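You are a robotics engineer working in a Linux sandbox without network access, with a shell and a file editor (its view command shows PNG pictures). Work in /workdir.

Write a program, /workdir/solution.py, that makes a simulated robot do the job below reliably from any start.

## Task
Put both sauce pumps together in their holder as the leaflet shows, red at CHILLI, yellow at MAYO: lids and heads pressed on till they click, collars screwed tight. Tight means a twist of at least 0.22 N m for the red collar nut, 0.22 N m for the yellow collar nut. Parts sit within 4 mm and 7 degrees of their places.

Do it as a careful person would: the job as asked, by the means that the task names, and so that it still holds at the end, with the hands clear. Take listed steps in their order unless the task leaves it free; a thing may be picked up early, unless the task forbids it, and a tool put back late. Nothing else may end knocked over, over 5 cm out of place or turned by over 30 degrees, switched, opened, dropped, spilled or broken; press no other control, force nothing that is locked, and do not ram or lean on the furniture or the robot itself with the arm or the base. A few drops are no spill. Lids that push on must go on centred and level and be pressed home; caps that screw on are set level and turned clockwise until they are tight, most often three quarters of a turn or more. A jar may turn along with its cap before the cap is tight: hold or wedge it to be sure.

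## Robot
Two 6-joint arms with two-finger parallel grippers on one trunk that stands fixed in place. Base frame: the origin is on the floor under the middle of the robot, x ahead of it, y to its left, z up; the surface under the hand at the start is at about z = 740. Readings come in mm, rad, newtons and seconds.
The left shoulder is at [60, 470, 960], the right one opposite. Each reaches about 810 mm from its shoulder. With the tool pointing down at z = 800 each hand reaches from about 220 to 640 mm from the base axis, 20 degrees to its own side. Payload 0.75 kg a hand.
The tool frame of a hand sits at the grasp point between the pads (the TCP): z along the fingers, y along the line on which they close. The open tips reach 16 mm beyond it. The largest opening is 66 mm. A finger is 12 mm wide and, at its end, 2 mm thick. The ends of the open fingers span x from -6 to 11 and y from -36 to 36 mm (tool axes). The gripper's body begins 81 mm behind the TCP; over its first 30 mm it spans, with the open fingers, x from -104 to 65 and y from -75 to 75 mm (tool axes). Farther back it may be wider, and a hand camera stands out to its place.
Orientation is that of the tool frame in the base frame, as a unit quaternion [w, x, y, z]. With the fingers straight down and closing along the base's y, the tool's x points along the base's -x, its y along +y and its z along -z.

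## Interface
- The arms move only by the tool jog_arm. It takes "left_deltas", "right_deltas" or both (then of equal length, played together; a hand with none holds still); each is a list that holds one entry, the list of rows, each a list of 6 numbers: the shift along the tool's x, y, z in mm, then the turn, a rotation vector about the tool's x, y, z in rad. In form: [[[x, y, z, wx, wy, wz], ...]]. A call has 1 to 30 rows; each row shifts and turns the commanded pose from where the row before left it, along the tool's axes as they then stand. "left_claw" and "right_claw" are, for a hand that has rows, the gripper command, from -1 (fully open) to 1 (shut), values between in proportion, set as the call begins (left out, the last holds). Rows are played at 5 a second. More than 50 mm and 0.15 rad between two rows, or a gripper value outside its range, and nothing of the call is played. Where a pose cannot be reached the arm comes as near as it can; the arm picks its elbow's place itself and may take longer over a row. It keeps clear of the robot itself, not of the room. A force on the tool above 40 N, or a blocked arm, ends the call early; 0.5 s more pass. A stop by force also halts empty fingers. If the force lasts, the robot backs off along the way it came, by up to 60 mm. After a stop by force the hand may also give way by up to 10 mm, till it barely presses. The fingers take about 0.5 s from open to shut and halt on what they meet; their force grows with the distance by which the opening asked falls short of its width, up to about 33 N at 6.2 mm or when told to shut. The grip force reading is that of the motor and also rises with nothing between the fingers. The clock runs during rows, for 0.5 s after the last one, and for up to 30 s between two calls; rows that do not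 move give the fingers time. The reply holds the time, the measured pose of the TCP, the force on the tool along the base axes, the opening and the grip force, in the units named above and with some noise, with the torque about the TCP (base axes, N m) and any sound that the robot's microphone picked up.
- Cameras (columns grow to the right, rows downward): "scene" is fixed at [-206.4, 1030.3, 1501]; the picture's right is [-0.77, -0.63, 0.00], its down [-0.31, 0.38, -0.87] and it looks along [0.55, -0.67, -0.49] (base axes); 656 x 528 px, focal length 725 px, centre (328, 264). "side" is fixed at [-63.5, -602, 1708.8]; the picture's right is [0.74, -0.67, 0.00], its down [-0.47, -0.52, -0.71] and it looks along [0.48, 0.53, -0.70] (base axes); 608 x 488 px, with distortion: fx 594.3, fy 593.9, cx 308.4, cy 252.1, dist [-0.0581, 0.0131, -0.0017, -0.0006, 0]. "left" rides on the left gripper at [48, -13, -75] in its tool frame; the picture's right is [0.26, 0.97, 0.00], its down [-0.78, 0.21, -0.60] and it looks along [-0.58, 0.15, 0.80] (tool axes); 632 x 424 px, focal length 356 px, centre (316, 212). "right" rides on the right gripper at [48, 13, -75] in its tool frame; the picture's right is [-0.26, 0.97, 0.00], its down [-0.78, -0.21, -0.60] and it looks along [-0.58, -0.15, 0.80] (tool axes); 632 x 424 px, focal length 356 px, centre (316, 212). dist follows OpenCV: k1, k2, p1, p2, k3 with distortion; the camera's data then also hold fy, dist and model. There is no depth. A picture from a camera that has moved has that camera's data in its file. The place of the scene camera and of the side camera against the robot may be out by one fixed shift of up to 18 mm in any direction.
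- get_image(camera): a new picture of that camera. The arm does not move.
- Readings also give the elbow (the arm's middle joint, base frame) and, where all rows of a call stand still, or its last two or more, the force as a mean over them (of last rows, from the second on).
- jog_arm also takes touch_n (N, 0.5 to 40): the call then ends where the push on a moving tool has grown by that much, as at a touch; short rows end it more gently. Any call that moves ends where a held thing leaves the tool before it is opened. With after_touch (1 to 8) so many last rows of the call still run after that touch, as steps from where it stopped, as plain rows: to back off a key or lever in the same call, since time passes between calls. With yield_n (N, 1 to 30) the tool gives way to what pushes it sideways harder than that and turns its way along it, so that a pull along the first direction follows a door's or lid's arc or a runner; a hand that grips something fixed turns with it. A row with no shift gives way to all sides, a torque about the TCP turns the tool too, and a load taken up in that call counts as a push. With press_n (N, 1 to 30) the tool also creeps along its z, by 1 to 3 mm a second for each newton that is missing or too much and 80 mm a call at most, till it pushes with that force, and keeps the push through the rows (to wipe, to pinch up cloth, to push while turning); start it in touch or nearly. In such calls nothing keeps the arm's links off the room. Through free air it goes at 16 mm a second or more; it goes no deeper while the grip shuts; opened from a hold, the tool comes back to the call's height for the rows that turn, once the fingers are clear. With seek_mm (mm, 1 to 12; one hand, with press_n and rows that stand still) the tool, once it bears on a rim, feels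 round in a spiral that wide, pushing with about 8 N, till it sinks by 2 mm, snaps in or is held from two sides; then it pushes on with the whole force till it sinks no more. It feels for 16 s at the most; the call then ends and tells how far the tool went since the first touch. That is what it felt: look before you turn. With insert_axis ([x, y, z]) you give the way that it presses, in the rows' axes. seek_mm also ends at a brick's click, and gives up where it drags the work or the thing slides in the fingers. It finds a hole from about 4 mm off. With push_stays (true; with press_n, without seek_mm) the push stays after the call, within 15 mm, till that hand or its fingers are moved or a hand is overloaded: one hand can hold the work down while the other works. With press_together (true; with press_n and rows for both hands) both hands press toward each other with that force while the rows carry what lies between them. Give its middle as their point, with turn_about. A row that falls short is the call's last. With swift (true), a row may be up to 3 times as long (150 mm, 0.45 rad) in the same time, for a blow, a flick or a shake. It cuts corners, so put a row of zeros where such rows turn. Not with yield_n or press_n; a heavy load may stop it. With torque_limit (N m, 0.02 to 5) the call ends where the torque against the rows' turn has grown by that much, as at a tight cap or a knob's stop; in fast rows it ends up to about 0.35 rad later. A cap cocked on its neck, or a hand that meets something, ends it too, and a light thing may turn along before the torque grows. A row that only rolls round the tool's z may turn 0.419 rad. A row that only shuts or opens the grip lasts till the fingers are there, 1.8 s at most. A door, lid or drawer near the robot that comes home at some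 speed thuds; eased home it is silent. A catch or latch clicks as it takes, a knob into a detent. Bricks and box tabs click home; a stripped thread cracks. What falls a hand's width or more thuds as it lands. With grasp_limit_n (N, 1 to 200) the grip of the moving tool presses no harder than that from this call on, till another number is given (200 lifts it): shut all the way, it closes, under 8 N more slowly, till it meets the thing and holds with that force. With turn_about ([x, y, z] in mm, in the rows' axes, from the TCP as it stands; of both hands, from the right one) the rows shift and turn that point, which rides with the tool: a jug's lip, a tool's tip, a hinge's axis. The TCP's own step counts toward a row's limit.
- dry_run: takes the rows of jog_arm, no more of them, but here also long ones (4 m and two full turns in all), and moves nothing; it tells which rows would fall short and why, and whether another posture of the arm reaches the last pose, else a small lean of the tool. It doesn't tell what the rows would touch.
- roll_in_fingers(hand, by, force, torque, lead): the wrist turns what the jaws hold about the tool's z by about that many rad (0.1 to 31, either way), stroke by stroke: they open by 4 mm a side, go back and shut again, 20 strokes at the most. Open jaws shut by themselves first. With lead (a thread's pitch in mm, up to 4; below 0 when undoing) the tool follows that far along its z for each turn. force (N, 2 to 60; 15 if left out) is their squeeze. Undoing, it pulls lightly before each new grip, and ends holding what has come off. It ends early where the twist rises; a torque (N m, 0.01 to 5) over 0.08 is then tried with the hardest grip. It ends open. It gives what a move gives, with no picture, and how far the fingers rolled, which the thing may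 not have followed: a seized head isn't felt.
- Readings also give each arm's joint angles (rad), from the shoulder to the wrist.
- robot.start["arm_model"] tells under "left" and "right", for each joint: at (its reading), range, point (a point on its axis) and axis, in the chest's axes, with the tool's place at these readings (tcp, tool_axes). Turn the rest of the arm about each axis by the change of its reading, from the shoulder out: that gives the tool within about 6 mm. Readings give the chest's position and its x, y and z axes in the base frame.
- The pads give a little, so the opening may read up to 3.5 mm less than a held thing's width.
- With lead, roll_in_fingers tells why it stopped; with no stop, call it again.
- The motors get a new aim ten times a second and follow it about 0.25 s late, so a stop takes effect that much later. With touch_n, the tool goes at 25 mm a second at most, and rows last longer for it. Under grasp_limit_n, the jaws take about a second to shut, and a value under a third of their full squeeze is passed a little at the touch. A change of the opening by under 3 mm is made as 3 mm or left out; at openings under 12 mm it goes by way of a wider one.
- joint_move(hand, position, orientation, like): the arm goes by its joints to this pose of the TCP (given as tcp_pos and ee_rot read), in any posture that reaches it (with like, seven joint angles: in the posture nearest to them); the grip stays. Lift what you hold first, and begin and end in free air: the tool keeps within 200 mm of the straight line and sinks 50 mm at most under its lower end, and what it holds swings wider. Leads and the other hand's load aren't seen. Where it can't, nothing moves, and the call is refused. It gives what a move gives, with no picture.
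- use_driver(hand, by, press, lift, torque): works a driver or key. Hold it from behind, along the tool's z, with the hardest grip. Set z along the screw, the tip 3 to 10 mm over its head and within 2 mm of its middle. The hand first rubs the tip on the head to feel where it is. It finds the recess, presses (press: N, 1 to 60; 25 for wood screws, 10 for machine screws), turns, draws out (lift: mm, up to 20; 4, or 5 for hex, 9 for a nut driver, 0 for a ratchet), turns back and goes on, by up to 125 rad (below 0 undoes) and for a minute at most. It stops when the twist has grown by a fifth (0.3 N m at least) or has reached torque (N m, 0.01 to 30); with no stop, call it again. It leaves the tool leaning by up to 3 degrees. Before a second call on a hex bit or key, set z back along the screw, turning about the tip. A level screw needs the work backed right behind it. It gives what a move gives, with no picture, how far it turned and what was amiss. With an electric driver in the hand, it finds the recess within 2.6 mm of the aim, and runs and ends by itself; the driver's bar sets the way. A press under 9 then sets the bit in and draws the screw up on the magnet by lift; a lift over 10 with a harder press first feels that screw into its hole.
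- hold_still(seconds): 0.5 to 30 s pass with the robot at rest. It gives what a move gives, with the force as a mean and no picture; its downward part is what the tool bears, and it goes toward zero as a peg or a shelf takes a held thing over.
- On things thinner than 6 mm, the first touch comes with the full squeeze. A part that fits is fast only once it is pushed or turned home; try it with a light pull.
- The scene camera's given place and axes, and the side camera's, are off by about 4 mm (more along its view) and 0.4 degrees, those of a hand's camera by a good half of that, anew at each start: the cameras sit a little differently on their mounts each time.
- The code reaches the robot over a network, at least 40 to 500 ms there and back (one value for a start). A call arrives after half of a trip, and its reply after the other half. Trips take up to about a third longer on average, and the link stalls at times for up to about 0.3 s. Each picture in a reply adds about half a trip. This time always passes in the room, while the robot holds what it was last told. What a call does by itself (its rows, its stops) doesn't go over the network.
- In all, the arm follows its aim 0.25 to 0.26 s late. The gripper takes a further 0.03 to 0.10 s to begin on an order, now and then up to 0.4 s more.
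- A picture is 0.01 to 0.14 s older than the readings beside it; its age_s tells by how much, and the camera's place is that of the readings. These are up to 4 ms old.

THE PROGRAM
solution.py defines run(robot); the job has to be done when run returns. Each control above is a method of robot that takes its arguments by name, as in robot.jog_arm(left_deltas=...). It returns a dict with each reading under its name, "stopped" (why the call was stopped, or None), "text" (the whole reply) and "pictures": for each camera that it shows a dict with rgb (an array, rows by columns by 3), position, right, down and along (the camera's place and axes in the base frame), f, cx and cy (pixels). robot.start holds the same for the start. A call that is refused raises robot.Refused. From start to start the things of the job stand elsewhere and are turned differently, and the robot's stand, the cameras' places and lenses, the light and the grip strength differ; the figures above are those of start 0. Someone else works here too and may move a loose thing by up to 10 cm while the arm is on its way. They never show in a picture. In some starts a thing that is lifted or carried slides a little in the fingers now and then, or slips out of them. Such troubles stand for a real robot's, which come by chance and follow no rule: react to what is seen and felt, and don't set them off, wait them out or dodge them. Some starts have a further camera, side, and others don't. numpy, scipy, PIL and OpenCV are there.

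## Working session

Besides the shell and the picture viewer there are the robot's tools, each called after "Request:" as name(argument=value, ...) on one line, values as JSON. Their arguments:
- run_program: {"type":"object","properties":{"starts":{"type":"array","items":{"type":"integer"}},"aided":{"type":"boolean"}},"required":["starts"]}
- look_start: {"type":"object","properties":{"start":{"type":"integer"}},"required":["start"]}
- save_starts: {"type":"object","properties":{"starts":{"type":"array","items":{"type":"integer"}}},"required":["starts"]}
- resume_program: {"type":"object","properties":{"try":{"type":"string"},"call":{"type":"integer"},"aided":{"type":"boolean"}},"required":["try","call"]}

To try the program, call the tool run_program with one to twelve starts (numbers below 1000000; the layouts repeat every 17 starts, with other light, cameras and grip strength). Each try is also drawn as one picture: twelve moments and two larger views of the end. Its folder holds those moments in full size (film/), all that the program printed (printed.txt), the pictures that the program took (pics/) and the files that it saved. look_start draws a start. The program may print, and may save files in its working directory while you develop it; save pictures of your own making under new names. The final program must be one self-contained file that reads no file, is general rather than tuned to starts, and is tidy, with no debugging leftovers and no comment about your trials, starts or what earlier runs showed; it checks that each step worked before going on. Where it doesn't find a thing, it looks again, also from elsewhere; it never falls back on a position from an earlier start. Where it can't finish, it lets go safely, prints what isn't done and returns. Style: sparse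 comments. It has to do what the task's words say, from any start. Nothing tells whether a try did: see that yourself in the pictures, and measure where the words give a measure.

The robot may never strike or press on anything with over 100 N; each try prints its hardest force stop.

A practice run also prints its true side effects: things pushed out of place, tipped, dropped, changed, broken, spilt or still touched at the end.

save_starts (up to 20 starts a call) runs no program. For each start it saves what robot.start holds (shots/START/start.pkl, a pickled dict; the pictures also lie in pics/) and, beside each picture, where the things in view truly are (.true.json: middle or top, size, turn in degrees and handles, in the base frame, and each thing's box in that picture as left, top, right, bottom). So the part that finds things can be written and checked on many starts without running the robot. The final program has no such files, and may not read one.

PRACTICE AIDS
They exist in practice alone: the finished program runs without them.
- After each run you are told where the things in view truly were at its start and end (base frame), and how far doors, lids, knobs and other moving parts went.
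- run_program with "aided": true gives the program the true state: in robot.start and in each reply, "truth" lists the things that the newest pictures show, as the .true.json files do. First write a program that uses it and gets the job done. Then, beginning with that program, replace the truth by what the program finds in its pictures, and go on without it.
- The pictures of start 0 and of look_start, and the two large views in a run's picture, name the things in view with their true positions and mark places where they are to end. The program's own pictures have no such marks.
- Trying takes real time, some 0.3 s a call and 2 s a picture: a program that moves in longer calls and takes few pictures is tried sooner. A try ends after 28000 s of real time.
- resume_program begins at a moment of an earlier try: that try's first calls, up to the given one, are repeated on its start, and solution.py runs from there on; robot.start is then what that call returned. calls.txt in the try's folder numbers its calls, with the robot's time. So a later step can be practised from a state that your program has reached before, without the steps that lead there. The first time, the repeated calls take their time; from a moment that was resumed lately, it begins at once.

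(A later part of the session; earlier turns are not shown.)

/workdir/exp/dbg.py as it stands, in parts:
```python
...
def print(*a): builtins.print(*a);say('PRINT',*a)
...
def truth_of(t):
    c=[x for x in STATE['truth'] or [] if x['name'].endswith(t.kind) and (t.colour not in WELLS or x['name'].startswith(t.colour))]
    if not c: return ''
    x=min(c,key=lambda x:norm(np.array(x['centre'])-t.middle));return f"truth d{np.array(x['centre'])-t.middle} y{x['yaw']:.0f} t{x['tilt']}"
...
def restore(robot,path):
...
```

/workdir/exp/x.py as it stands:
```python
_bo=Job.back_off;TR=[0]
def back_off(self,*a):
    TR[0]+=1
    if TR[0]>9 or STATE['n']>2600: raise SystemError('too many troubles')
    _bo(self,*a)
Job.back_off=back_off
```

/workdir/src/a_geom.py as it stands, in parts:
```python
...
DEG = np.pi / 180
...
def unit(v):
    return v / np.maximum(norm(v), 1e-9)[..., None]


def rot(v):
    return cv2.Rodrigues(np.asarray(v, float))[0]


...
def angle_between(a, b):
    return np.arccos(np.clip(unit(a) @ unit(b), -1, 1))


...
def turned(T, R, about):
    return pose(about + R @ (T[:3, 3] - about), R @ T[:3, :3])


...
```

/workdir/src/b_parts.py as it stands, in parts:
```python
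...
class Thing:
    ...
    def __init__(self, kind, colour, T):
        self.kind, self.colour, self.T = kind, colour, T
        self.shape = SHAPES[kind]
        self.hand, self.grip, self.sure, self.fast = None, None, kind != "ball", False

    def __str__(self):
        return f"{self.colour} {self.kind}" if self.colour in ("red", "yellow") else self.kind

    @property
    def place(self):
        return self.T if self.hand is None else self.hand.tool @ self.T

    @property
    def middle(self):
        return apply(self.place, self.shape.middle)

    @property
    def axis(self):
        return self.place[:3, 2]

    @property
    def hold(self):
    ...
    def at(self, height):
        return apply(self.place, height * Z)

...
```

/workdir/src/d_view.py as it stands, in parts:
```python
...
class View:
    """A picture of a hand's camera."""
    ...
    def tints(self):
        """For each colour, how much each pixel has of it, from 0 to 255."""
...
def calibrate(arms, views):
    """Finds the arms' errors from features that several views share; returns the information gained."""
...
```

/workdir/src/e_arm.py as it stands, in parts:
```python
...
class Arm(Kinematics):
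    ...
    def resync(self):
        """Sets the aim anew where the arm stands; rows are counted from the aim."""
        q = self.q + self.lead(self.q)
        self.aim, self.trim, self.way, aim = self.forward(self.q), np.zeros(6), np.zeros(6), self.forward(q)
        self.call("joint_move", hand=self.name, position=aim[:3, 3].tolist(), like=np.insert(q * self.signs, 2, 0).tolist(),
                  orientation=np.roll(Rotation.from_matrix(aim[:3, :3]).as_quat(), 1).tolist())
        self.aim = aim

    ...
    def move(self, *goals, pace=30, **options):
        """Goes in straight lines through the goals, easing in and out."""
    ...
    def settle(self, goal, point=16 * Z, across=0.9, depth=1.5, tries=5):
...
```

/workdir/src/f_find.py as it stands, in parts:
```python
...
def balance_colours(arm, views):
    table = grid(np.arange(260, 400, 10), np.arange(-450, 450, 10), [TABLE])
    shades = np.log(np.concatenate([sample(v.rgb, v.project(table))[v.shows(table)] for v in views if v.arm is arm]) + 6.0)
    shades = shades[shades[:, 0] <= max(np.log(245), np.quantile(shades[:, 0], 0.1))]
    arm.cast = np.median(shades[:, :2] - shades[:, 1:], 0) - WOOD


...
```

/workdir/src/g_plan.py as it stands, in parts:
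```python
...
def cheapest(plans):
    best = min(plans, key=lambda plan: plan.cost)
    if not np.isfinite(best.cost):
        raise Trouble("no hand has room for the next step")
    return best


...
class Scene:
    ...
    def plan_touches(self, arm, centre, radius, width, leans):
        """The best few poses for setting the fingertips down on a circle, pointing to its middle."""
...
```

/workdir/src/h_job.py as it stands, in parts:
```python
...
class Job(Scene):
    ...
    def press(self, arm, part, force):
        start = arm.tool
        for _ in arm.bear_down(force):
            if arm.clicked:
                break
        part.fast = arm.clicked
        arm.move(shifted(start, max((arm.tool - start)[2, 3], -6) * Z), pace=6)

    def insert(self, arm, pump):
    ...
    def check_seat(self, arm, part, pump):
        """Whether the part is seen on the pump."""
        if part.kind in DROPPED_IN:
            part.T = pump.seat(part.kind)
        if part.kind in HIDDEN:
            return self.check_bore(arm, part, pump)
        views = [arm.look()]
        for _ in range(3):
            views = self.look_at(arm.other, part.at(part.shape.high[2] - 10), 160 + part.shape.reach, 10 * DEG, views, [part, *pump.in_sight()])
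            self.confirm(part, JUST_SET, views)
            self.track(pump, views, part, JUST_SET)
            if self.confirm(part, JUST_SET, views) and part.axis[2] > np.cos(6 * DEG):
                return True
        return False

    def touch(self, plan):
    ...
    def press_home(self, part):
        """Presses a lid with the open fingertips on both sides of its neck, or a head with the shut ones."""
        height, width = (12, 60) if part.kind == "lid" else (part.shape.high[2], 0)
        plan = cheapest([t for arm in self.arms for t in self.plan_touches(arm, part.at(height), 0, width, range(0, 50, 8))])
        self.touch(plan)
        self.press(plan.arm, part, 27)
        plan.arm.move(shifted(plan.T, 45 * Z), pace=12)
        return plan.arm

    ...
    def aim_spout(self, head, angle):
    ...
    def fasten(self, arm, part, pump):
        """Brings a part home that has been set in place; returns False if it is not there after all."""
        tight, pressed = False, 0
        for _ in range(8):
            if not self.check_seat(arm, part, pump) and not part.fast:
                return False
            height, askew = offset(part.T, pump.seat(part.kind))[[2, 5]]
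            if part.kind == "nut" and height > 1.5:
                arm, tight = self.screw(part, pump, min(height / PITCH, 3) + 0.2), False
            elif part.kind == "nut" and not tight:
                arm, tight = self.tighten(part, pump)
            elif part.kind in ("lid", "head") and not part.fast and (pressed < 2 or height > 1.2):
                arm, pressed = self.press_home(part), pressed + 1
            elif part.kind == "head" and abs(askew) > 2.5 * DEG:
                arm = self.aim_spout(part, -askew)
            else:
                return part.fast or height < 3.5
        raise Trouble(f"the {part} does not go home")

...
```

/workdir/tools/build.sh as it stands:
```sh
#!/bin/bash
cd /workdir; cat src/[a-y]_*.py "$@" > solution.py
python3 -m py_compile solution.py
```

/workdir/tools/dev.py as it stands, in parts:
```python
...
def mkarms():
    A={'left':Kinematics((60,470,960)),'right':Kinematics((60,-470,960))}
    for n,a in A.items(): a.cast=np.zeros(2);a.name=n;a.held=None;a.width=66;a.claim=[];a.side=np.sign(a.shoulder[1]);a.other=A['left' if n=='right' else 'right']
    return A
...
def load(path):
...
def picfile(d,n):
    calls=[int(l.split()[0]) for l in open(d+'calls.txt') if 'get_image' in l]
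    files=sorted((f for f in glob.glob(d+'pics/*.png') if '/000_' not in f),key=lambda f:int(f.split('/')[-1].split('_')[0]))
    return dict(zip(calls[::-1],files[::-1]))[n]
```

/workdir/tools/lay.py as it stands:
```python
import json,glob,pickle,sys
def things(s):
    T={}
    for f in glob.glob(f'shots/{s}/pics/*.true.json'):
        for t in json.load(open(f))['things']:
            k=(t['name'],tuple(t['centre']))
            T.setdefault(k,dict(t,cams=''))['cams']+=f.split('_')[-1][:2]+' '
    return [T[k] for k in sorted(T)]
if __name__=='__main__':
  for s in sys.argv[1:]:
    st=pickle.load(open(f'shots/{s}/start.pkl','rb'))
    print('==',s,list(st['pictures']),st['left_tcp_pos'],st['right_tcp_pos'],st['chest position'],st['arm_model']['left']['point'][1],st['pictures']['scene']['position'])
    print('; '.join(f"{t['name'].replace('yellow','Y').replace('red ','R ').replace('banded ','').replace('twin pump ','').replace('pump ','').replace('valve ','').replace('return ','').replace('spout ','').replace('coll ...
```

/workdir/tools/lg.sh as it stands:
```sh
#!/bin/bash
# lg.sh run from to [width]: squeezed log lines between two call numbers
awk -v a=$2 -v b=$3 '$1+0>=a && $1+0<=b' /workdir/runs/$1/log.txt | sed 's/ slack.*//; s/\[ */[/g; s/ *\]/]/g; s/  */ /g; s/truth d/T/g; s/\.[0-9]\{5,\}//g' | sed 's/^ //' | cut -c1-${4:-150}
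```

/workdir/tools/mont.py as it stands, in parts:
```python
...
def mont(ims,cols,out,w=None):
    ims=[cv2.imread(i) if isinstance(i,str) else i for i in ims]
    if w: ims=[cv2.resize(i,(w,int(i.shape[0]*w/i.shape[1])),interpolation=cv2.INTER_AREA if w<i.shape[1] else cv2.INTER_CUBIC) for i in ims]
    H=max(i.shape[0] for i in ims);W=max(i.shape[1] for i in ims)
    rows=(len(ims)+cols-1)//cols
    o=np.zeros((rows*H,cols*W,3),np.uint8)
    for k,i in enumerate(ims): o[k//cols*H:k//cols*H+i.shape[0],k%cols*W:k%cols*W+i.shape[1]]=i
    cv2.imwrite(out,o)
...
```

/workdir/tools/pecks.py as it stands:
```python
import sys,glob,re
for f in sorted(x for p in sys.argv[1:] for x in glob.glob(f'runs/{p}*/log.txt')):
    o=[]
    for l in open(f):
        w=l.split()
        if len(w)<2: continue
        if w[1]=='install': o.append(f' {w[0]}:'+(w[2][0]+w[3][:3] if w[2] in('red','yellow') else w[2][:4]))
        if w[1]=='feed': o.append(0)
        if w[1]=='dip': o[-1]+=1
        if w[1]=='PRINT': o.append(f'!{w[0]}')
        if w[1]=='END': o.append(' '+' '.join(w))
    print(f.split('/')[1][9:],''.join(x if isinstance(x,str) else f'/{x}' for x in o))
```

Request:
resume_program(try="037_start11", call=1390, aided=true)

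```text
start 11: the program ran to its end; ended at 2042 s after 85 calls; force stops 0; side effects: none; picture: runs/042_start11/film.png
truly, at the start (base frame, mm): twin pump holder middle [456.0, 29.0, 767.0], turned -115.0 degrees; red banded jar middle [661.0, 371.0, 803.0], turned -90.0 degrees; pump barrel middle [566.0, 385.0, 812.0], turned -90.0 degrees; valve ball middle [382.0, 221.0, 747.0], turned 105.0 degrees; return spring middle [519.0, 219.0, 772.0], turned 135.0 degrees; red plunger middle [579.0, -406.0, 786.0], turned -90.0 degrees; yellow banded jar middle [661.0, -319.0, 803.0], turned -90.0 degrees; pump barrel middle [566.0, -305.0, 812.0], turned -90.0 degrees; valve ball middle [389.0, -397.0, 747.0], turned 16.0 degrees; return spring middle [535.0, -469.0, 772.0], turned -89.0 degrees; yellow plunger middle [527.0, 327.0, 786.0], turned 42.0 degrees; red jar lid middle [670.0, -425.0, 762.0], turned -88.0 degrees; red collar nut middle [466.0, 383.0, 759.0], turned -90.0 degrees; red spout head middle [340.0, 282.0, 753.0], turned -94.0 degrees; yellow jar lid middle [661.0, 259.0, 762.0], turned -90.0 degrees; yellow collar nut middle [497.0, -314.0, 759.0], turned 163.0 degrees
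truly, at the end (base frame, mm): twin pump holder middle [456.0, 29.0, 767.0], turned -115.0 degrees; red banded jar middle [481.0, 79.0, 803.0], turned -174.0 degrees; red plunger middle [481.0, 79.0, 910.0], turned -118.0 degrees; yellow banded jar middle [431.0, -22.0, 803.0], turned 168.0 degrees; yellow plunger middle [431.0, -22.0, 910.0], turned -74.0 degrees; red jar lid middle [481.0, 79.0, 865.0], turned -80.0 degrees; red collar nut middle [481.0, 79.0, 881.0], turned -150.0 degrees; red spout head middle [471.0, 95.0, 950.0], turned -145.0 degrees; yellow jar lid middle [431.0, -22.0, 865.0], turned 144.0 degrees; yellow collar nut middle [431.0, -22.0, 881.0], turned 158.0 degrees; yellow spout head middle [443.0, -408.0, 761.0], turned -162.0 degrees; sauce pump leaflet middle [709.0, -31.0, 873.0], turned -89.0 degrees; draining tray middle [566.0, 315.0, 766.0], turned -90.0 degrees
12 False [-1.  5.  5.] [ 6.6 -0.1 -0.7] y-146 t13 y-118 t0
9 True [ 0. -1.  7.] [ 6.6  0.4 -0.9] y-146 t9 y-118 t2
released True [-0.  0. -2.] [ 3.6 -0.6  0.1] y-145 t7 y-118 t0
0 True [-2.  0. 14.] [ 4.8  2.3 -3.4] y-145 t9 y-118 t1
   off True [ 0. -0. -2.] [ 3.8  1.3 -2.4] y-145 t7 y-118 t0
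1 True [ 1. -2. 14.] [2.8 1.3 1.6] y-146 t8 y-118 t1
   off True [-0. -1. -3.] [4.8 0.3 1.6] y-145 t7 y-118 t0
2 True [-4.  2. 11.] [ 5.8  1.3 -0.4] y-146 t4 y-118 t1
   off True [-1.  1. -2.] [ 3.8  1.3 -0.4] y-146 t4 y-118 t0
3 True [-0.  2. 14.] [ 4.8  3.3 -1.4] y-146 t11 y-118 t1
   off True [-0. -0. -2.] [ 4.8  1.3 -0.4] y-145 t8 y-118 t0
```

```bash
cd /workdir && python3 - <<'E'
import sys; sys.path.insert(0,'tools'); from sub import sub
f='src/h_job.py'
sub(f,'''        part.fast = arm.clicked
''','''        part.fast |= arm.clicked
''')
sub(f,'''        """Presses a lid with the open fingertips on both sides of its neck, or a head with the shut ones."""
        height, width = (12, 60) if part.kind == "lid" else (part.shape.high[2], 0)
        plan = cheapest([t for arm in self.arms for t in self.plan_touches(arm, part.at(height), 0, width, range(0, 50, 8))])
        self.touch(plan)
        self.press(plan.arm, part, 27)
''','''        """Presses a lid with the open fingertips beside its neck, or a head with the shut ones, a little to its high side."""
        spot, width, force = part.at(12), 60, 27
        if part.kind == "head":
            spot, width, force = np.r_[part.at(-20)[:2], part.at(part.shape.high[2])[2]], 0, 21
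        plan = cheapest([t for arm in self.arms for t in self.plan_touches(arm, spot, 0, width, range(0, 50, 8))])
        plan.arm.clicked = False
        self.touch(plan)
        self.press(plan.arm, part, force)
''')
sub(f,'''part.axis[2] > np.cos(6 * DEG):
''','''part.tilt < (12 if part.kind == "head" else 6) * DEG:
''')
sub(f,'''                arm = self.aim_spout(part, -askew)
''','''                arm = self.aim_spout(part, -askew)
            elif part.kind == "head" and part.tilt > 2.5 * (1 + 0.4 * pressed) * DEG:
                arm, pressed = self.press_home(part), pressed + 1
''')
sub('src/b_parts.py','''    @property
    def hold(self):''','''    @property
    def tilt(self):
        return angle_between(self.axis, Z)

    @property
    def hold(self):''')
E
grep -n "def angle_between" -A3 src/a_geom.py; grep -n "angle_between" src/*.py | wc -l
cat > exp/head.py <<'E'
def _run(robot):
    J=restore(robot,'runs/037_start11/state/1390_feed.pkl');arm=J.arms[0];pump=J.pumps[0];part=arm.held
    for a in J.arms: a.resync()
    def tr(tag): builtins.print(tag,f'{part.tilt/DEG:.1f}',truth_of(part)[7:],truth_of(pump.parts['plunger'])[-8:])
    def press(self,a,t,f):
        if not a.held: tr('before');p(self,a,t,f);tr('pressed');return
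        T=a.tool;c=t.at(7)
        for ang in (8,6,3):
            a.move(turned(T,rot(ang*DEG*unit(T[:3,0]*[1,1,0])),c));a.settle(turned(T,rot(ang*DEG*unit(T[:3,0]*[1,1,0])),c),t.T[:3,3],depth=4,tries=2);p(self,a,t,21);tr(ang)
            if a.clicked: break
    p=Job.press;Job.press=press;Job.hover=lambda *a:None
    cs=Job.check_seat
    def check(*a): r=cs(*a);tr('seen');return r
    Job.check_seat=check
    J.insert(arm,pump);tr('released')
    J.fasten(arm,part,pump);tr('end')
E
tools/build.sh exp/dbg.py exp/head.py
```

```text
59:def angle_between(a, b):
60-    return np.arccos(np.clip(unit(a) @ unit(b), -1, 1))
61-
62-
3
```

Request:
resume_program(try="037_start11", call=1390, aided=true)

```text
start 11: the program ran to its end; ended at 2049 s after 83 calls; force stops 0; side effects: none; picture: runs/043_start11/film.png
truly, at the start (base frame, mm): twin pump holder middle [456.0, 29.0, 767.0], turned -115.0 degrees; red banded jar middle [661.0, 371.0, 803.0], turned -90.0 degrees; pump barrel middle [566.0, 385.0, 812.0], turned -90.0 degrees; valve ball middle [382.0, 221.0, 747.0], turned 105.0 degrees; return spring middle [519.0, 219.0, 772.0], turned 135.0 degrees; red plunger middle [579.0, -406.0, 786.0], turned -90.0 degrees; yellow banded jar middle [661.0, -319.0, 803.0], turned -90.0 degrees; pump barrel middle [566.0, -305.0, 812.0], turned -90.0 degrees; valve ball middle [389.0, -397.0, 747.0], turned 16.0 degrees; return spring middle [535.0, -469.0, 772.0], turned -89.0 degrees; yellow plunger middle [527.0, 327.0, 786.0], turned 42.0 degrees; red jar lid middle [670.0, -425.0, 762.0], turned -88.0 degrees; red collar nut middle [466.0, 383.0, 759.0], turned -90.0 degrees; red spout head middle [340.0, 282.0, 753.0], turned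 -94.0 degrees; yellow jar lid middle [661.0, 259.0, 762.0], turned -90.0 degrees; yellow collar nut middle [497.0, -314.0, 759.0], turned 163.0 degrees
truly, at the end (base frame, mm): twin pump holder middle [456.0, 29.0, 767.0], turned -115.0 degrees; red banded jar middle [481.0, 79.0, 803.0], turned -174.0 degrees; red plunger middle [482.0, 79.0, 910.0], turned -88.0 degrees; yellow banded jar middle [431.0, -22.0, 803.0], turned 168.0 degrees; yellow plunger middle [431.0, -22.0, 910.0], turned -74.0 degrees; red jar lid middle [481.0, 79.0, 865.0], turned -80.0 degrees; red collar nut middle [481.0, 79.0, 881.0], turned -150.0 degrees; red spout head middle [464.0, 87.0, 950.0], turned -115.0 degrees; yellow jar lid middle [431.0, -22.0, 865.0], turned 144.0 degrees; yellow collar nut middle [431.0, -22.0, 881.0], turned 158.0 degrees; yellow spout head middle [443.0, -408.0, 761.0], turned -162.0 degrees; sauce pump leaflet middle [709.0, -31.0, 873.0], turned -89.0 degrees; draining tray middle [566.0, 315.0, 766.0], turned -90.0 degrees
8 8.6 [ 6.3 -0.3 -0.5] y-146 t8 y-118 t0
released 8.6 [ 6.3 -0.3 -0.5] y-146 t7 y-118 t0
seen 7.1 [ 6.   0.7 -0.1] y-146 t7 y-118 t0
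seen 5.1 [6.3 0.2 0.1] y-115 t5  y-87 t0
before 5.1 [ 7.3 -1.8  1.1] y-115 t2  y-87 t1
pressed 5.1 [ 7.3 -1.8  1.1] y-115 t2  y-88 t1
seen 1.9 [ 5.2 -0.2  0.7] y-115 t0  y-88 t0
end 1.9 [ 5.2 -0.2  0.7] y-115 t0  y-88 t0
```

```bash
cd /workdir && tools/build.sh exp/dbg.py exp/x.py && timeout 550 python3 tools/mock.py 114 2>&1 | tail -5
```

```text
The red pump is assembled.
The yellow pump is assembled.
calls [1105, 168]
```

Request:
run_program(starts=[204,205,206,208,209,210], aided=true)

```text
start 204: the program ran to its end; ended at 3073 s after 1921 calls; force stops 0; side effects: none; picture: runs/044_start204/film.png
truly, at the start (base frame, mm): twin pump holder middle [480.0, 108.0, 767.0], turned 151.0 degrees; red banded jar middle [717.0, 480.0, 803.0], turned 92.0 degrees; pump barrel middle [616.0, 485.0, 812.0], turned -90.0 degrees; valve ball middle [440.0, 281.0, 747.0], turned 23.0 degrees; return spring middle [609.0, 365.0, 772.0], turned 12.0 degrees; red plunger middle [624.0, -144.0, 778.0], turned 7.0 degrees; yellow banded jar middle [711.0, -219.0, 803.0], turned -90.0 degrees; pump barrel middle [625.0, -251.0, 769.0], turned -33.0 degrees; valve ball middle [488.0, -230.0, 755.0], turned 167.0 degrees; return spring middle [584.0, -372.0, 772.0], turned 57.0 degrees; yellow plunger middle [616.0, 415.0, 786.0], turned -90.0 degrees; red jar lid middle [711.0, -331.0, 762.0], turned -90.0 degrees; red collar nut middle [516.0, 483.0, 759.0], turned -90.0 degrees; red spout head middle [340.0, 312.0, 753.0], turned -114.0 degrees; yellow jar lid middle [711.0, 359.0, 762.0], turned -90.0 degrees; yellow collar nut middle [336.0, -182.0, 751.0], turned -171.0 degrees
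truly, at the end (base frame, mm): twin pump holder middle [480.0, 108.0, 767.0], turned 151.0 degrees; red banded jar middle [532.0, 80.0, 803.0], turned -73.0 degrees; pump barrel middle [430.0, 136.0, 823.0], turned -172.0 degrees; return spring middle [431.0, 136.0, 848.0], turned -28.0 degrees; red plunger middle [533.0, 80.0, 910.0], turned 137.0 degrees; yellow banded jar middle [430.0, 135.0, 803.0], turned -138.0 degrees; pump barrel middle [533.0, 80.0, 823.0], turned 30.0 degrees; valve ball middle [533.0, 80.0, 829.0], turned 104.0 degrees; return spring middle [533.0, 80.0, 848.0], turned -106.0 degrees; yellow plunger middle [431.0, 136.0, 910.0], turned -162.0 degrees; red jar lid middle [532.0, 80.0, 865.0], turned 93.0 degrees; red collar nut middle [532.0, 80.0, 881.0], turned 111.0 degrees; red spout head middle [543.0, 97.0, 949.0], turned 149.0 degrees; yellow jar lid middle [430.0, 135.0, 865.0], turned -164.0 degrees; yellow collar nut middle [430.0, 135.0, 881.0], turned 116.0 degrees; yellow spout head middle [440.0, 153.0, 950.0], turned 151.0 degrees
the red jar is no longer where it was; trying again
the barrel is no longer where it was; trying again
The red pump is assembled.
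The yellow pump is assembled.

start 205: the program ran to its end; ended at 4530 s after 2623 calls; force stops 0; side effects: sp head yellow is still touched; picture: runs/044_start205/film.png
truly, at the start (base frame, mm): twin pump holder middle [502.0, -10.0, 767.0], turned 89.0 degrees; red banded jar middle [661.0, 421.0, 803.0], turned -90.0 degrees; pump barrel middle [567.0, 460.0, 765.0], turned 117.0 degrees; valve ball middle [385.0, 311.0, 747.0], turned -54.0 degrees; return spring middle [566.0, 295.0, 772.0], turned -90.0 degrees; red plunger middle [540.0, -334.0, 786.0], turned 64.0 degrees; yellow banded jar middle [661.0, -269.0, 803.0], turned -90.0 degrees; pump barrel middle [566.0, -255.0, 812.0], turned -90.0 degrees; valve ball middle [404.0, -298.0, 747.0], turned 128.0 degrees; return spring middle [538.0, -385.0, 772.0], turned -145.0 degrees; yellow plunger middle [511.0, 372.0, 786.0], turned -62.0 degrees; red jar lid middle [678.0, -384.0, 763.0], turned -109.0 degrees; red collar nut middle [466.0, 433.0, 759.0], turned -90.0 degrees; red spout head middle [378.0, 234.0, 753.0], turned -84.0 degrees; yellow jar lid middle [652.0, 314.0, 762.0], turned 100.0 degrees; yellow collar nut middle [492.0, -252.0, 759.0], turned 65.0 degrees
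truly, at the end (base frame, mm): twin pump holder middle [502.0, -10.0, 767.0], turned 89.0 degrees; red banded jar middle [502.0, -67.0, 803.0], turned -180.0 degrees; pump barrel middle [504.0, 46.0, 823.0], turned 79.0 degrees; valve ball middle [504.0, 46.0, 829.0], turned -127.0 degrees; return spring middle [503.0, 45.0, 848.0], turned 158.0 degrees; red plunger middle [502.0, -67.0, 910.0], turned -10.0 degrees; yellow banded jar middle [504.0, 47.0, 803.0], turned -138.0 degrees; pump barrel middle [502.0, -67.0, 823.0], turned 101.0 degrees; return spring middle [502.0, -67.0, 848.0], turned 86.0 degrees; yellow plunger middle [504.0, 46.0, 910.0], turned -81.0 degrees; red jar lid middle [502.0, -67.0, 865.0], turned 128.0 degrees; red collar nut middle [502.0, -67.0, 881.0], turned 118.0 degrees; red spout head middle [522.0, -67.0, 950.0], turned 90.0 degrees; yellow jar lid middle [504.0, 47.0, 865.0], turned 19.0 degrees; yellow collar nut middle [504.0, 47.0, 881.0], turned 70.0 degrees; yellow spout head middle [525.0, 49.0, 980.0], turned 89.0 degrees
the yellow head does not go past the plunger; trying again
the yellow head does not go past the plunger; trying again
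the yellow head does not go past the plunger; trying again
CRASH SystemError('too many troubles')

start 206: the program ran to its end; ended at 3144 s after 2366 calls; force stops 0; side effects: none; picture: runs/044_start206/film.png
truly, at the start (base frame, mm): twin pump holder middle [481.0, 97.0, 767.0], turned -30.0 degrees; red banded jar middle [711.0, 421.0, 803.0], turned -90.0 degrees; pump barrel middle [642.0, 515.0, 761.0], turned 45.0 degrees; valve ball middle [418.0, 303.0, 747.0], turned -149.0 degrees; return spring middle [566.0, 286.0, 772.0], turned -12.0 degrees; red plunger middle [585.0, -427.0, 786.0], turned 107.0 degrees; yellow banded jar middle [738.0, -288.0, 803.0], turned -93.0 degrees; pump barrel middle [644.0, -269.0, 812.0], turned -93.0 degrees; valve ball middle [480.0, -312.0, 747.0], turned -23.0 degrees; return spring middle [637.0, -435.0, 772.0], turned -48.0 degrees; yellow plunger middle [586.0, 352.0, 786.0], turned -145.0 degrees; red jar lid middle [732.0, -400.0, 762.0], turned -93.0 degrees; red collar nut middle [539.0, 436.0, 759.0], turned -166.0 degrees; red spout head middle [509.0, 298.0, 761.0], turned 176.0 degrees; yellow jar lid middle [711.0, 309.0, 762.0], turned -90.0 degrees; yellow collar nut middle [409.0, -263.0, 751.0], turned -36.0 degrees
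truly, at the end (base frame, mm): twin pump holder middle [481.0, 97.0, 767.0], turned -30.0 degrees; red banded jar middle [434.0, 126.0, 803.0], turned 70.0 degrees; pump barrel middle [434.0, 127.0, 823.0], turned -107.0 degrees; return spring middle [434.0, 127.0, 848.0], turned 34.0 degrees; red plunger middle [434.0, 126.0, 910.0], turned -165.0 degrees; yellow banded jar middle [533.0, 69.0, 803.0], turned 100.0 degrees; pump barrel middle [534.0, 69.0, 823.0], turned 84.0 degrees; valve ball middle [534.0, 69.0, 829.0], turned -150.0 degrees; return spring middle [534.0, 69.0, 848.0], turned 129.0 degrees; yellow plunger middle [534.0, 69.0, 910.0], turned 42.0 degrees; red jar lid middle [434.0, 126.0, 865.0], turned 63.0 degrees; red collar nut middle [434.0, 126.0, 881.0], turned -106.0 degrees; red spout head middle [424.0, 110.0, 950.0], turned -30.0 degrees; yellow jar lid middle [533.0, 69.0, 865.0], turned 88.0 degrees; yellow collar nut middle [533.0, 69.0, 881.0], turned -137.0 degrees; yellow spout head middle [523.0, 53.0, 950.0], turned -32.0 degrees
the right hand has no room there; trying again
the right hand has no room there; trying again
the barrel is no longer where it was; trying again
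the barrel is no longer where it was; trying again
The red pump is assembled.
The yellow pump is assembled.

start 208: the program ran to its end; ended at 2290 s after 1623 calls; force stops 0; side effects: none; picture: runs/044_start208/film.png
truly, at the start (base frame, mm): twin pump holder middle [500.0, 100.0, 767.0], turned -80.0 degrees; red banded jar middle [661.0, 471.0, 803.0], turned -90.0 degrees; pump barrel middle [553.0, 463.0, 763.0], turned 47.0 degrees; valve ball middle [431.0, 391.0, 755.0], turned -55.0 degrees; return spring middle [594.0, 494.0, 772.0], turned 8.0 degrees; red plunger middle [593.0, -452.0, 749.0], turned -26.0 degrees; yellow banded jar middle [661.0, -219.0, 803.0], turned -90.0 degrees; pump barrel middle [559.0, -179.0, 765.0], turned -65.0 degrees; valve ball middle [373.0, -294.0, 747.0], turned -60.0 degrees; return spring middle [588.0, -319.0, 772.0], turned 17.0 degrees; yellow plunger middle [521.0, 376.0, 786.0], turned -54.0 degrees; red jar lid middle [661.0, -331.0, 762.0], turned -90.0 degrees; red collar nut middle [466.0, 483.0, 759.0], turned -90.0 degrees; red spout head middle [450.0, 289.0, 757.0], turned -158.0 degrees; yellow jar lid middle [661.0, 359.0, 762.0], turned -90.0 degrees; yellow collar nut middle [356.0, -196.0, 751.0], turned -99.0 degrees
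truly, at the end (base frame, mm): twin pump holder middle [500.0, 100.0, 767.0], turned -80.0 degrees; red banded jar middle [492.0, 156.0, 803.0], turned -90.0 degrees; pump barrel middle [491.0, 155.0, 823.0], turned 97.0 degrees; valve ball middle [491.0, 155.0, 829.0], turned -162.0 degrees; return spring middle [491.0, 155.0, 848.0], turned 22.0 degrees; red plunger middle [296.0, 16.0, 749.0], turned -21.0 degrees; yellow banded jar middle [510.0, 43.0, 803.0], turned -79.0 degrees; pump barrel middle [510.0, 44.0, 823.0], turned 92.0 degrees; valve ball middle [510.0, 44.0, 829.0], turned 72.0 degrees; return spring middle [511.0, 44.0, 848.0], turned 84.0 degrees; yellow plunger middle [521.0, 376.0, 786.0], turned -54.0 degrees; red jar lid middle [492.0, 156.0, 865.0], turned 46.0 degrees; red collar nut middle [466.0, 483.0, 759.0], turned -90.0 degrees; red spout head middle [450.0, 289.0, 757.0], turned -158.0 degrees; yellow jar lid middle [510.0, 43.0, 865.0], turned -116.0 degrees; yellow collar nut middle [356.0, -196.0, 751.0], turned -99.0 degrees
the left hand missed its grip; trying again
no grip brings the red plunger to its place; trying again
no grip brings the red plunger to its place; trying again
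the right hand missed its grip; trying again
the right hand missed its grip; trying again
the right hand missed its grip; trying again
the right hand missed its grip; trying again
the right hand missed its grip; trying again
the right hand missed its grip; trying again
the right hand missed its grip; trying again
CRASH SystemError('too many troubles')

start 209: the program ran to its end; ended at 350 s after 227 calls; force stops 0; side effects: none; picture: runs/044_start209/film.png
truly, at the start (base frame, mm): twin pump holder middle [495.0, -77.0, 767.0], turned -83.0 degrees; red banded jar middle [661.0, 321.0, 803.0], turned -90.0 degrees; pump barrel middle [559.0, 362.0, 763.0], turned 86.0 degrees; valve ball middle [434.0, 110.0, 747.0], turned -81.0 degrees; return spring middle [545.0, 216.0, 772.0], turned -138.0 degrees; red plunger middle [566.0, -425.0, 786.0], turned -90.0 degrees; yellow banded jar middle [661.0, -369.0, 803.0], turned -90.0 degrees; pump barrel middle [535.0, -335.0, 767.0], turned 148.0 degrees; valve ball middle [396.0, -404.0, 747.0], turned -71.0 degrees; return spring middle [566.0, -495.0, 772.0], turned -90.0 degrees; yellow plunger middle [515.0, 280.0, 786.0], turned 89.0 degrees; red jar lid middle [661.0, -481.0, 762.0], turned -90.0 degrees; red collar nut middle [466.0, 333.0, 759.0], turned -90.0 degrees; red spout head middle [349.0, 328.0, 753.0], turned -96.0 degrees; yellow jar lid middle [661.0, 209.0, 762.0], turned -90.0 degrees; yellow collar nut middle [498.0, -495.0, 759.0], turned 100.0 degrees
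truly, at the end (base frame, mm): twin pump holder middle [495.0, -77.0, 767.0], turned -83.0 degrees; red banded jar middle [661.0, 321.0, 803.0], turned -90.0 degrees; pump barrel middle [559.0, 362.0, 763.0], turned 86.0 degrees; return spring middle [545.0, 216.0, 772.0], turned -138.0 degrees; red plunger middle [566.0, -425.0, 786.0], turned -90.0 degrees; yellow banded jar middle [661.0, -369.0, 803.0], turned -90.0 degrees; pump barrel middle [535.0, -335.0, 767.0], turned 148.0 degrees; valve ball middle [396.0, -404.0, 747.0], turned -71.0 degrees; return spring middle [566.0, -495.0, 772.0], turned -90.0 degrees; yellow plunger middle [515.0, 280.0, 786.0], turned 89.0 degrees; red jar lid middle [661.0, -481.0, 762.0], turned -90.0 degrees; red collar nut middle [466.0, 333.0, 759.0], turned -90.0 degrees; red spout head middle [349.0, 328.0, 753.0], turned -96.0 degrees; yellow jar lid middle [661.0, 209.0, 762.0], turned -90.0 degrees; yellow collar nut middle [498.0, -495.0, 759.0], turned 100.0 degrees; yellow spout head middle [348.0, -529.0, 753.0], turned 4.0 degrees
no grip brings the red jar to its place; trying again
no grip brings the red jar to its place; trying again
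no grip brings the red jar to its place; trying again
no grip brings the red jar to its place; trying again
no grip brings the red jar to its place; trying again
no grip brings the red jar to its place; trying again
no grip brings the red jar to its place; trying again
no grip brings the red jar to its place; trying again
no grip brings the red jar to its place; trying again
no grip brings the red jar to its place; trying again
CRASH SystemError('too many troubles')

start 210: the program ran to its end; ended at 3426 s after 1915 calls; force stops 0; side effects: none; picture: runs/044_start210/film.png
truly, at the start (base frame, mm): twin pump holder middle [468.0, -62.0, 767.0], turned 179.0 degrees; red banded jar middle [661.0, 421.0, 803.0], turned -90.0 degrees; pump barrel middle [561.0, 464.0, 765.0], turned 74.0 degrees; return spring middle [544.0, 308.0, 772.0], turned 13.0 degrees; red plunger middle [566.0, -325.0, 786.0], turned -90.0 degrees; yellow banded jar middle [661.0, -269.0, 803.0], turned -90.0 degrees; pump barrel middle [566.0, -255.0, 812.0], turned -90.0 degrees; valve ball middle [394.0, -354.0, 747.0], turned 38.0 degrees; return spring middle [575.0, -366.0, 772.0], turned -54.0 degrees; yellow plunger middle [585.0, 278.0, 786.0], turned 46.0 degrees; red jar lid middle [661.0, -381.0, 762.0], turned -90.0 degrees; red collar nut middle [466.0, 433.0, 759.0], turned -90.0 degrees; red spout head middle [351.0, 245.0, 753.0], turned 62.0 degrees; yellow jar lid middle [661.0, 309.0, 762.0], turned -90.0 degrees; yellow collar nut middle [482.0, -266.0, 759.0], turned -160.0 degrees; yellow spout head middle [504.0, -369.0, 761.0], turned 28.0 degrees
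truly, at the end (base frame, mm): twin pump holder middle [468.0, -62.0, 767.0], turned 179.0 degrees; red banded jar middle [527.0, -62.0, 803.0], turned 172.0 degrees; pump barrel middle [409.0, -62.0, 823.0], turned 5.0 degrees; return spring middle [409.0, -63.0, 848.0], turned -158.0 degrees; red plunger middle [527.0, -63.0, 910.0], turned -112.0 degrees; yellow banded jar middle [409.0, -62.0, 803.0], turned -169.0 degrees; pump barrel middle [528.0, -63.0, 823.0], turned 106.0 degrees; return spring middle [528.0, -63.0, 848.0], turned -159.0 degrees; yellow plunger middle [410.0, -62.0, 910.0], turned -30.0 degrees; red jar lid middle [527.0, -62.0, 865.0], turned -132.0 degrees; red collar nut middle [527.0, -62.0, 881.0], turned 177.0 degrees; red spout head middle [528.0, -43.0, 950.0], turned 179.0 degrees; yellow jar lid middle [409.0, -62.0, 865.0], turned 180.0 degrees; yellow collar nut middle [409.0, -62.0, 881.0], turned 145.0 degrees; yellow spout head middle [410.0, -43.0, 949.0], turned 179.0 degrees; teal t-shirt middle [362.0, -719.0, 784.0], its own corners (two of the hem, then the upper outer ends) [[373.0, -788.0, 741.0], [369.0, -578.0, 749.0], [423.0, -665.0, 741.0], [412.0, -704.0, 741.0]], the middle of its top edge [434.0, -649.0, 741.0], 14% lying open
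The red pump is assembled.
The yellow pump is assembled.
```

```bash
cd /workdir; python3 tools/pecks.py 044; tools/lg.sh 044_start209 0 130 140 | head -30; cat tools/plan.py
```

```text
204  86:rjar!92/1 170:yjar/1 217:rlid/1 275:ylid/1 339:barr!345/1/3 485:barr/1/1 540:ball/1 600:ball/1 651:spri/10 808:spri/2 855:rplu/1 936:yplu/1 987:rnut/1/1/1 1405:ynut/1/1/1 1728:rhea/1 1821:yhea/2!1921!1921 1921 END t=3073 cpu=143 mem=290
205  86:rjar/1 168:yjar/4 261:rlid/1 321:ylid/3 401:barr/1/1 462:barr/1/1 566:ball/1 626:ball/1 686:spri/1 735:spri/1 782:rplu/1 827:yplu/1 873:rnut/1/1/2 1232:ynut/1/1/1 1649:rhea/1 1751:yhea/20!2060/20!2319/20!2623 2623 END t=4530 cpu=171 mem=287
206  86:rjar/1 137:yjar!162!162/1 243:rlid/5 341:ylid/3 408:barr/1/1 466:barr!473!497/1/1 565:ball/1 617:ball/1 681:spri/1 726:spri/1 806:rplu/1 887:yplu/2 952:rnut/1/1/1 1517:ynut/1/1/4 2044:rhea/2 2111:yhea/10!2366!2366 2366 END t=3144 cpu=160 mem=291
208  86:rjar/1 137:yjar/1 189:rlid!241/1 330:ylid/1 385:barr/1/1 489:barr/1/2 604:ball/1 660:ball/1 724:spri/13 892:spri/4 963:rplu!1127!1299!1413!1439!1462!1488!1560!1588!1623 1623 END t=2290 cpu=147 mem=294
209  85:rjar!85!105!119!133!153!168!183!197!212!227 227 END t=350 cpu=61 mem=296
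210  86:rjar/1 168:yjar/1 219:rlid/2 287:ylid/2 345:barr/1/1 393:barr/1/1 493:ball/1 557:ball/1 614:spri/1 663:spri/5 754:rplu/1 798:yplu/1 847:rnut/1/1/1 1263:ynut/1/1/1 1679:rhea/3 1831:yhea/3!1915!1915 1915 END t=3426 cpu=137 mem=291
2 survey [t=2]
85 best (0) tray [555. 269.2 764.] [-43. -40. -40.]
85 best (0) tray [556.1 -423.5 764.] [-56. -56. -55.]
85 best (0) leaflet [543.9 -142.9 870.4] [-6. -5. -5.]
85 best (0) holder [298.4 577.5 767.6] [-6. -5. -3.]
85 best (0) red jar [652.9 323.6 803.2] [-22. -18. -7.]
85 best (0) yellow jar [652.5 -365.8 803.2] [-33. -24. -5.]
85 best (0) red lid [650.7 -480.3 762.1] [-30. -29. -25.]
85 best (0) yellow lid [651.9 211.8 762.1] [-27. -5.]
85 best (0) red nut [456.1 335.2 759.6] [-29. -5.]
85 best (0) yellow nut [488.8 -493.7 759.8] [-23. -5.]
85 best (0) red head [338. 330. 753.3] [-33. -22. -22.]
85 best (0) yellow head [337.9 -528.2 753.5] [-50. -5.]
85 best (0) red plunger [556.1 -423.3 786.4] [-25. -5.]
85 best (0) yellow plunger [504.5 281.5 786.3] [-34. -5.]
85 best (0) barrel [547.7 363. 766.7] [-41. -14. -14.]
85 best (0) barrel [554.3 335.6 810.8] [-14. -14. -10.]
85 best (0) spring [533.8 218.2 772.1] [-36. -5.]
85 best (0) spring [557.3 -493.5 772.] [-23. -5.]
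85 best (0) ball [423.5 111.5 747.] [-33. -32. -10.]
85 best (0) ball [386.8 -403.1 747.] [-32. -10. -8.]
85 install red jar [t=97]
85 PRINT no grip brings the red jar to its place; trying again
85 back_off 
85 locate red jar 
105 fit tray 0.65/343 d[-0.9 0.4 0. 0.1 0.1 0.] | tray 0.00/0 d[0. 0. 0. 0. 0. 0.]
105 tray T0 | tray T0 
105 match red jar 0.71 d[-0.6 1.7 -0.1 -0.1 0.3 3.8] T[10.6 -3.7 -1.2] y-90 t0
105 confirm red jar (0) True
105 PRINT no grip brings the red jar to its place; trying again
import sys; sys.path.insert(0,'tools')
from dev import *
lean=lambda T:angle_between(T[:3,2],-Z)/DEG
for s in map(int,sys.argv[1:]):
    S=scene(s);t0=time.process_time();pumps=[Pump(c,S.all('holder')[0]) for c in WELLS];out=[]
    for t in S.all('lid'): t.T=turned(t.T,swing(t.axis,Z),t.middle)
    for t in S.all('ball'): push_out(t,S.all('tray'))
    for kind in SEATS:
        for p in pumps:
            ps=[t for t in S.all(kind) if t.colour in(p.colour,'grey') and not any(t in q.parts.values() for q in pumps)]
            side=np.sign(p.mouth('holder')[1]-p.holder.T[1,3]);part=max(ps,key=lambda t:side*t.middle[1]);txt=f'{p.colour[0]}{kind[:4]}'
            if kind=='spring' and abs(part.axis[2])<.5 and part.axis[0]>0: part.T=part.T@symmetries(kind)[1]
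            try:
              for leg in range(3):
                arm,g,place=S.plan_transfer(part,p)
                P,c=S.rate_grips(arm,part,g,part.T);G=P[c.argmin()];gap=S.hand_gaps(arm,G[None],g.opening,S.obstacles(arm),20).min()
                n1=len(S.route(arm,shifted(G,45*Z),66))
                arm.q=arm.joints_for(shifted(G,60*Z));part.T=inv(g.T);part.hand=arm;arm.held=part
                P,c2=S.rate_fitting(arm,part,g,p) if place is None else S.rate_grips(arm,part,g,place);F=P[c2.argmin()]
                up=p.mouth(ENTRIES[kind][0][0])[2]+HOVER-apply(F@part.T,part.shape.hull)[:,2].min() if place is None else 25
                n2=len(S.route(arm,shifted(F,up*Z),g.width));arm.q=arm.joints_for(shifted(F,up*Z))
                txt+=f' {arm.name[0].upper()}{lean(G):.0f}>{lean(F):.0f} g{gap:.0f} c{c.min()+c2.min():.0f} r{n1}{n2}'
                if place is None:
                    arm.claim=[F];m=p.mouth(ENTRIES[kind][0][0])+10*Z
                    class V: eye=apply(arm.tool,arm.mount[:3,3])
                    A=S.viewpoints(arm.other,m,190,10*DEG,[V],[part,*p.parts.values()]);S.route(arm.other,A[0],66)
                    class W: eye=apply(A[0],arm.other.mount[:3,3])
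                    B=S.viewpoints(arm.other,m,190,10*DEG,[V,W],[part,*p.parts.values()]);e2=apply(B[0],arm.other.mount[:3,3]);arm.claim=[]
                    txt+=f' o{norm(W.eye-m):.0f}/{90-angle_between(W.eye-m,Z)/DEG:.0f}/{angle_between(W.eye-m,e2-m)/DEG:.0f}'
                part.hand=arm.held=None;part.T=p.seat(kind) if place is None else place
                arm.q=arm.joints_for(shifted(F,45*Z));S.route(arm,S.home(arm),g.opening);arm.q=arm.joints_for(S.home(arm))
                if place is None: break
            except (Trouble,IndexError) as e:
                txt+=f' !!! {e}'
                for a in S.arms: a.q=a.joints_for(S.home(a));a.held=None;a.claim=[]
            part.hand=None;part.T=p.seat(kind);p.parts[kind]=part;out.append(txt)
    print('==',s%17,f'{time.process_time()-t0:.0f}s','; '.join(out),flush=True)
```

```bash
cd /workdir && ls runs/044_start209/pics | head -12; cat runs/044_start209/pics/$(ls runs/044_start209/pics | grep json | sed -n 12p) | head -c 600; cat tools/mont.py; du -sh runs; df -h . | tail -1
```

```text
000_left.json
000_left.png
000_right.json
000_right.png
000_scene.json
000_scene.png
000_side.json
000_side.png
008_left.json
008_left.png
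011_left.json
011_left.png
{"position": [523.6, 235.6, 1084.8], "right": [-0.9843, -0.0288, -0.1737], "down": [-0.0844, 0.943, 0.3218], "along": [0.1546, 0.3315, -0.9307], "f": 356.0, "cx": 316.0, "cy": 212.0, "age_s": 0.024}import sys,cv2,numpy as np
def mont(ims,cols,out,w=None):
    ims=[cv2.imread(i) if isinstance(i,str) else i for i in ims]
    if w: ims=[cv2.resize(i,(w,int(i.shape[0]*w/i.shape[1])),interpolation=cv2.INTER_AREA if w<i.shape[1] else cv2.INTER_CUBIC) for i in ims]
    H=max(i.shape[0] for i in ims);W=max(i.shape[1] for i in ims)
    rows=(len(ims)+cols-1)//cols
    o=np.zeros((rows*H,cols*W,3),np.uint8)
    for k,i in enumerate(ims): o[k//cols*H:k//cols*H+i.shape[0],k%cols*W:k%cols*W+i.shape[1]]=i
    cv2.imwrite(out,o)
if __name__=='__main__':
    mont(sys.argv[4:],int(sys.argv[2]),sys.argv[1],int(sys.argv[3]) or None)
2.6G	runs
/dev/vda        252G  4.5G   77G   6% /
```

```bash
cd /workdir && cat >> tools/dev.py <<'E'
def run_views(run,lo=0,hi=90):
    import json
    d=f'runs/{run}/';A=mkarms();st=pickle.load(open(d+'calls.pkl','rb'));V=[]
    first={h:next(c for c in st if c['h']==h) for h in A}
    for n in [int(l.split()[0]) for l in open(d+'calls.txt') if 'get_image' in l]:
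        if lo<=n<=hi:
            for h,a in A.items():
                c=([first[h]]+[c for c in st if c['h']==h and c['n']<=n])[-1];a.q,a.width=c['q'],c['w']
            f=picfile(d,n);p=json.load(open(f[:-3]+'json'));p['rgb']=cv2.imread(f)[...,::-1].copy();V.append(View(p,A[f.split('_')[-1][:-4]]));V[-1].n=n
    return list(A.values()),V
E
cat > /tmp/b.py <<'E'
import sys; sys.path.insert(0,'tools')
from dev import *
arms,V=run_views('044_start209',0,85);calibrate(arms,V)
for a in arms: balance_colours(a,V);print(a.cast)
o=[]
for i in (4,5,6,14):
    v=V[i];o+= [v.rgb[...,::-1],cv2.merge([v.tints['blue'],v.tints['grey'],v.tints['red']])]
mont(o,4,'view/a.png',400)
E
python3 /tmp/b.py
```

```text
[-0.04 -0.04]
[-0.   -0.06]
```

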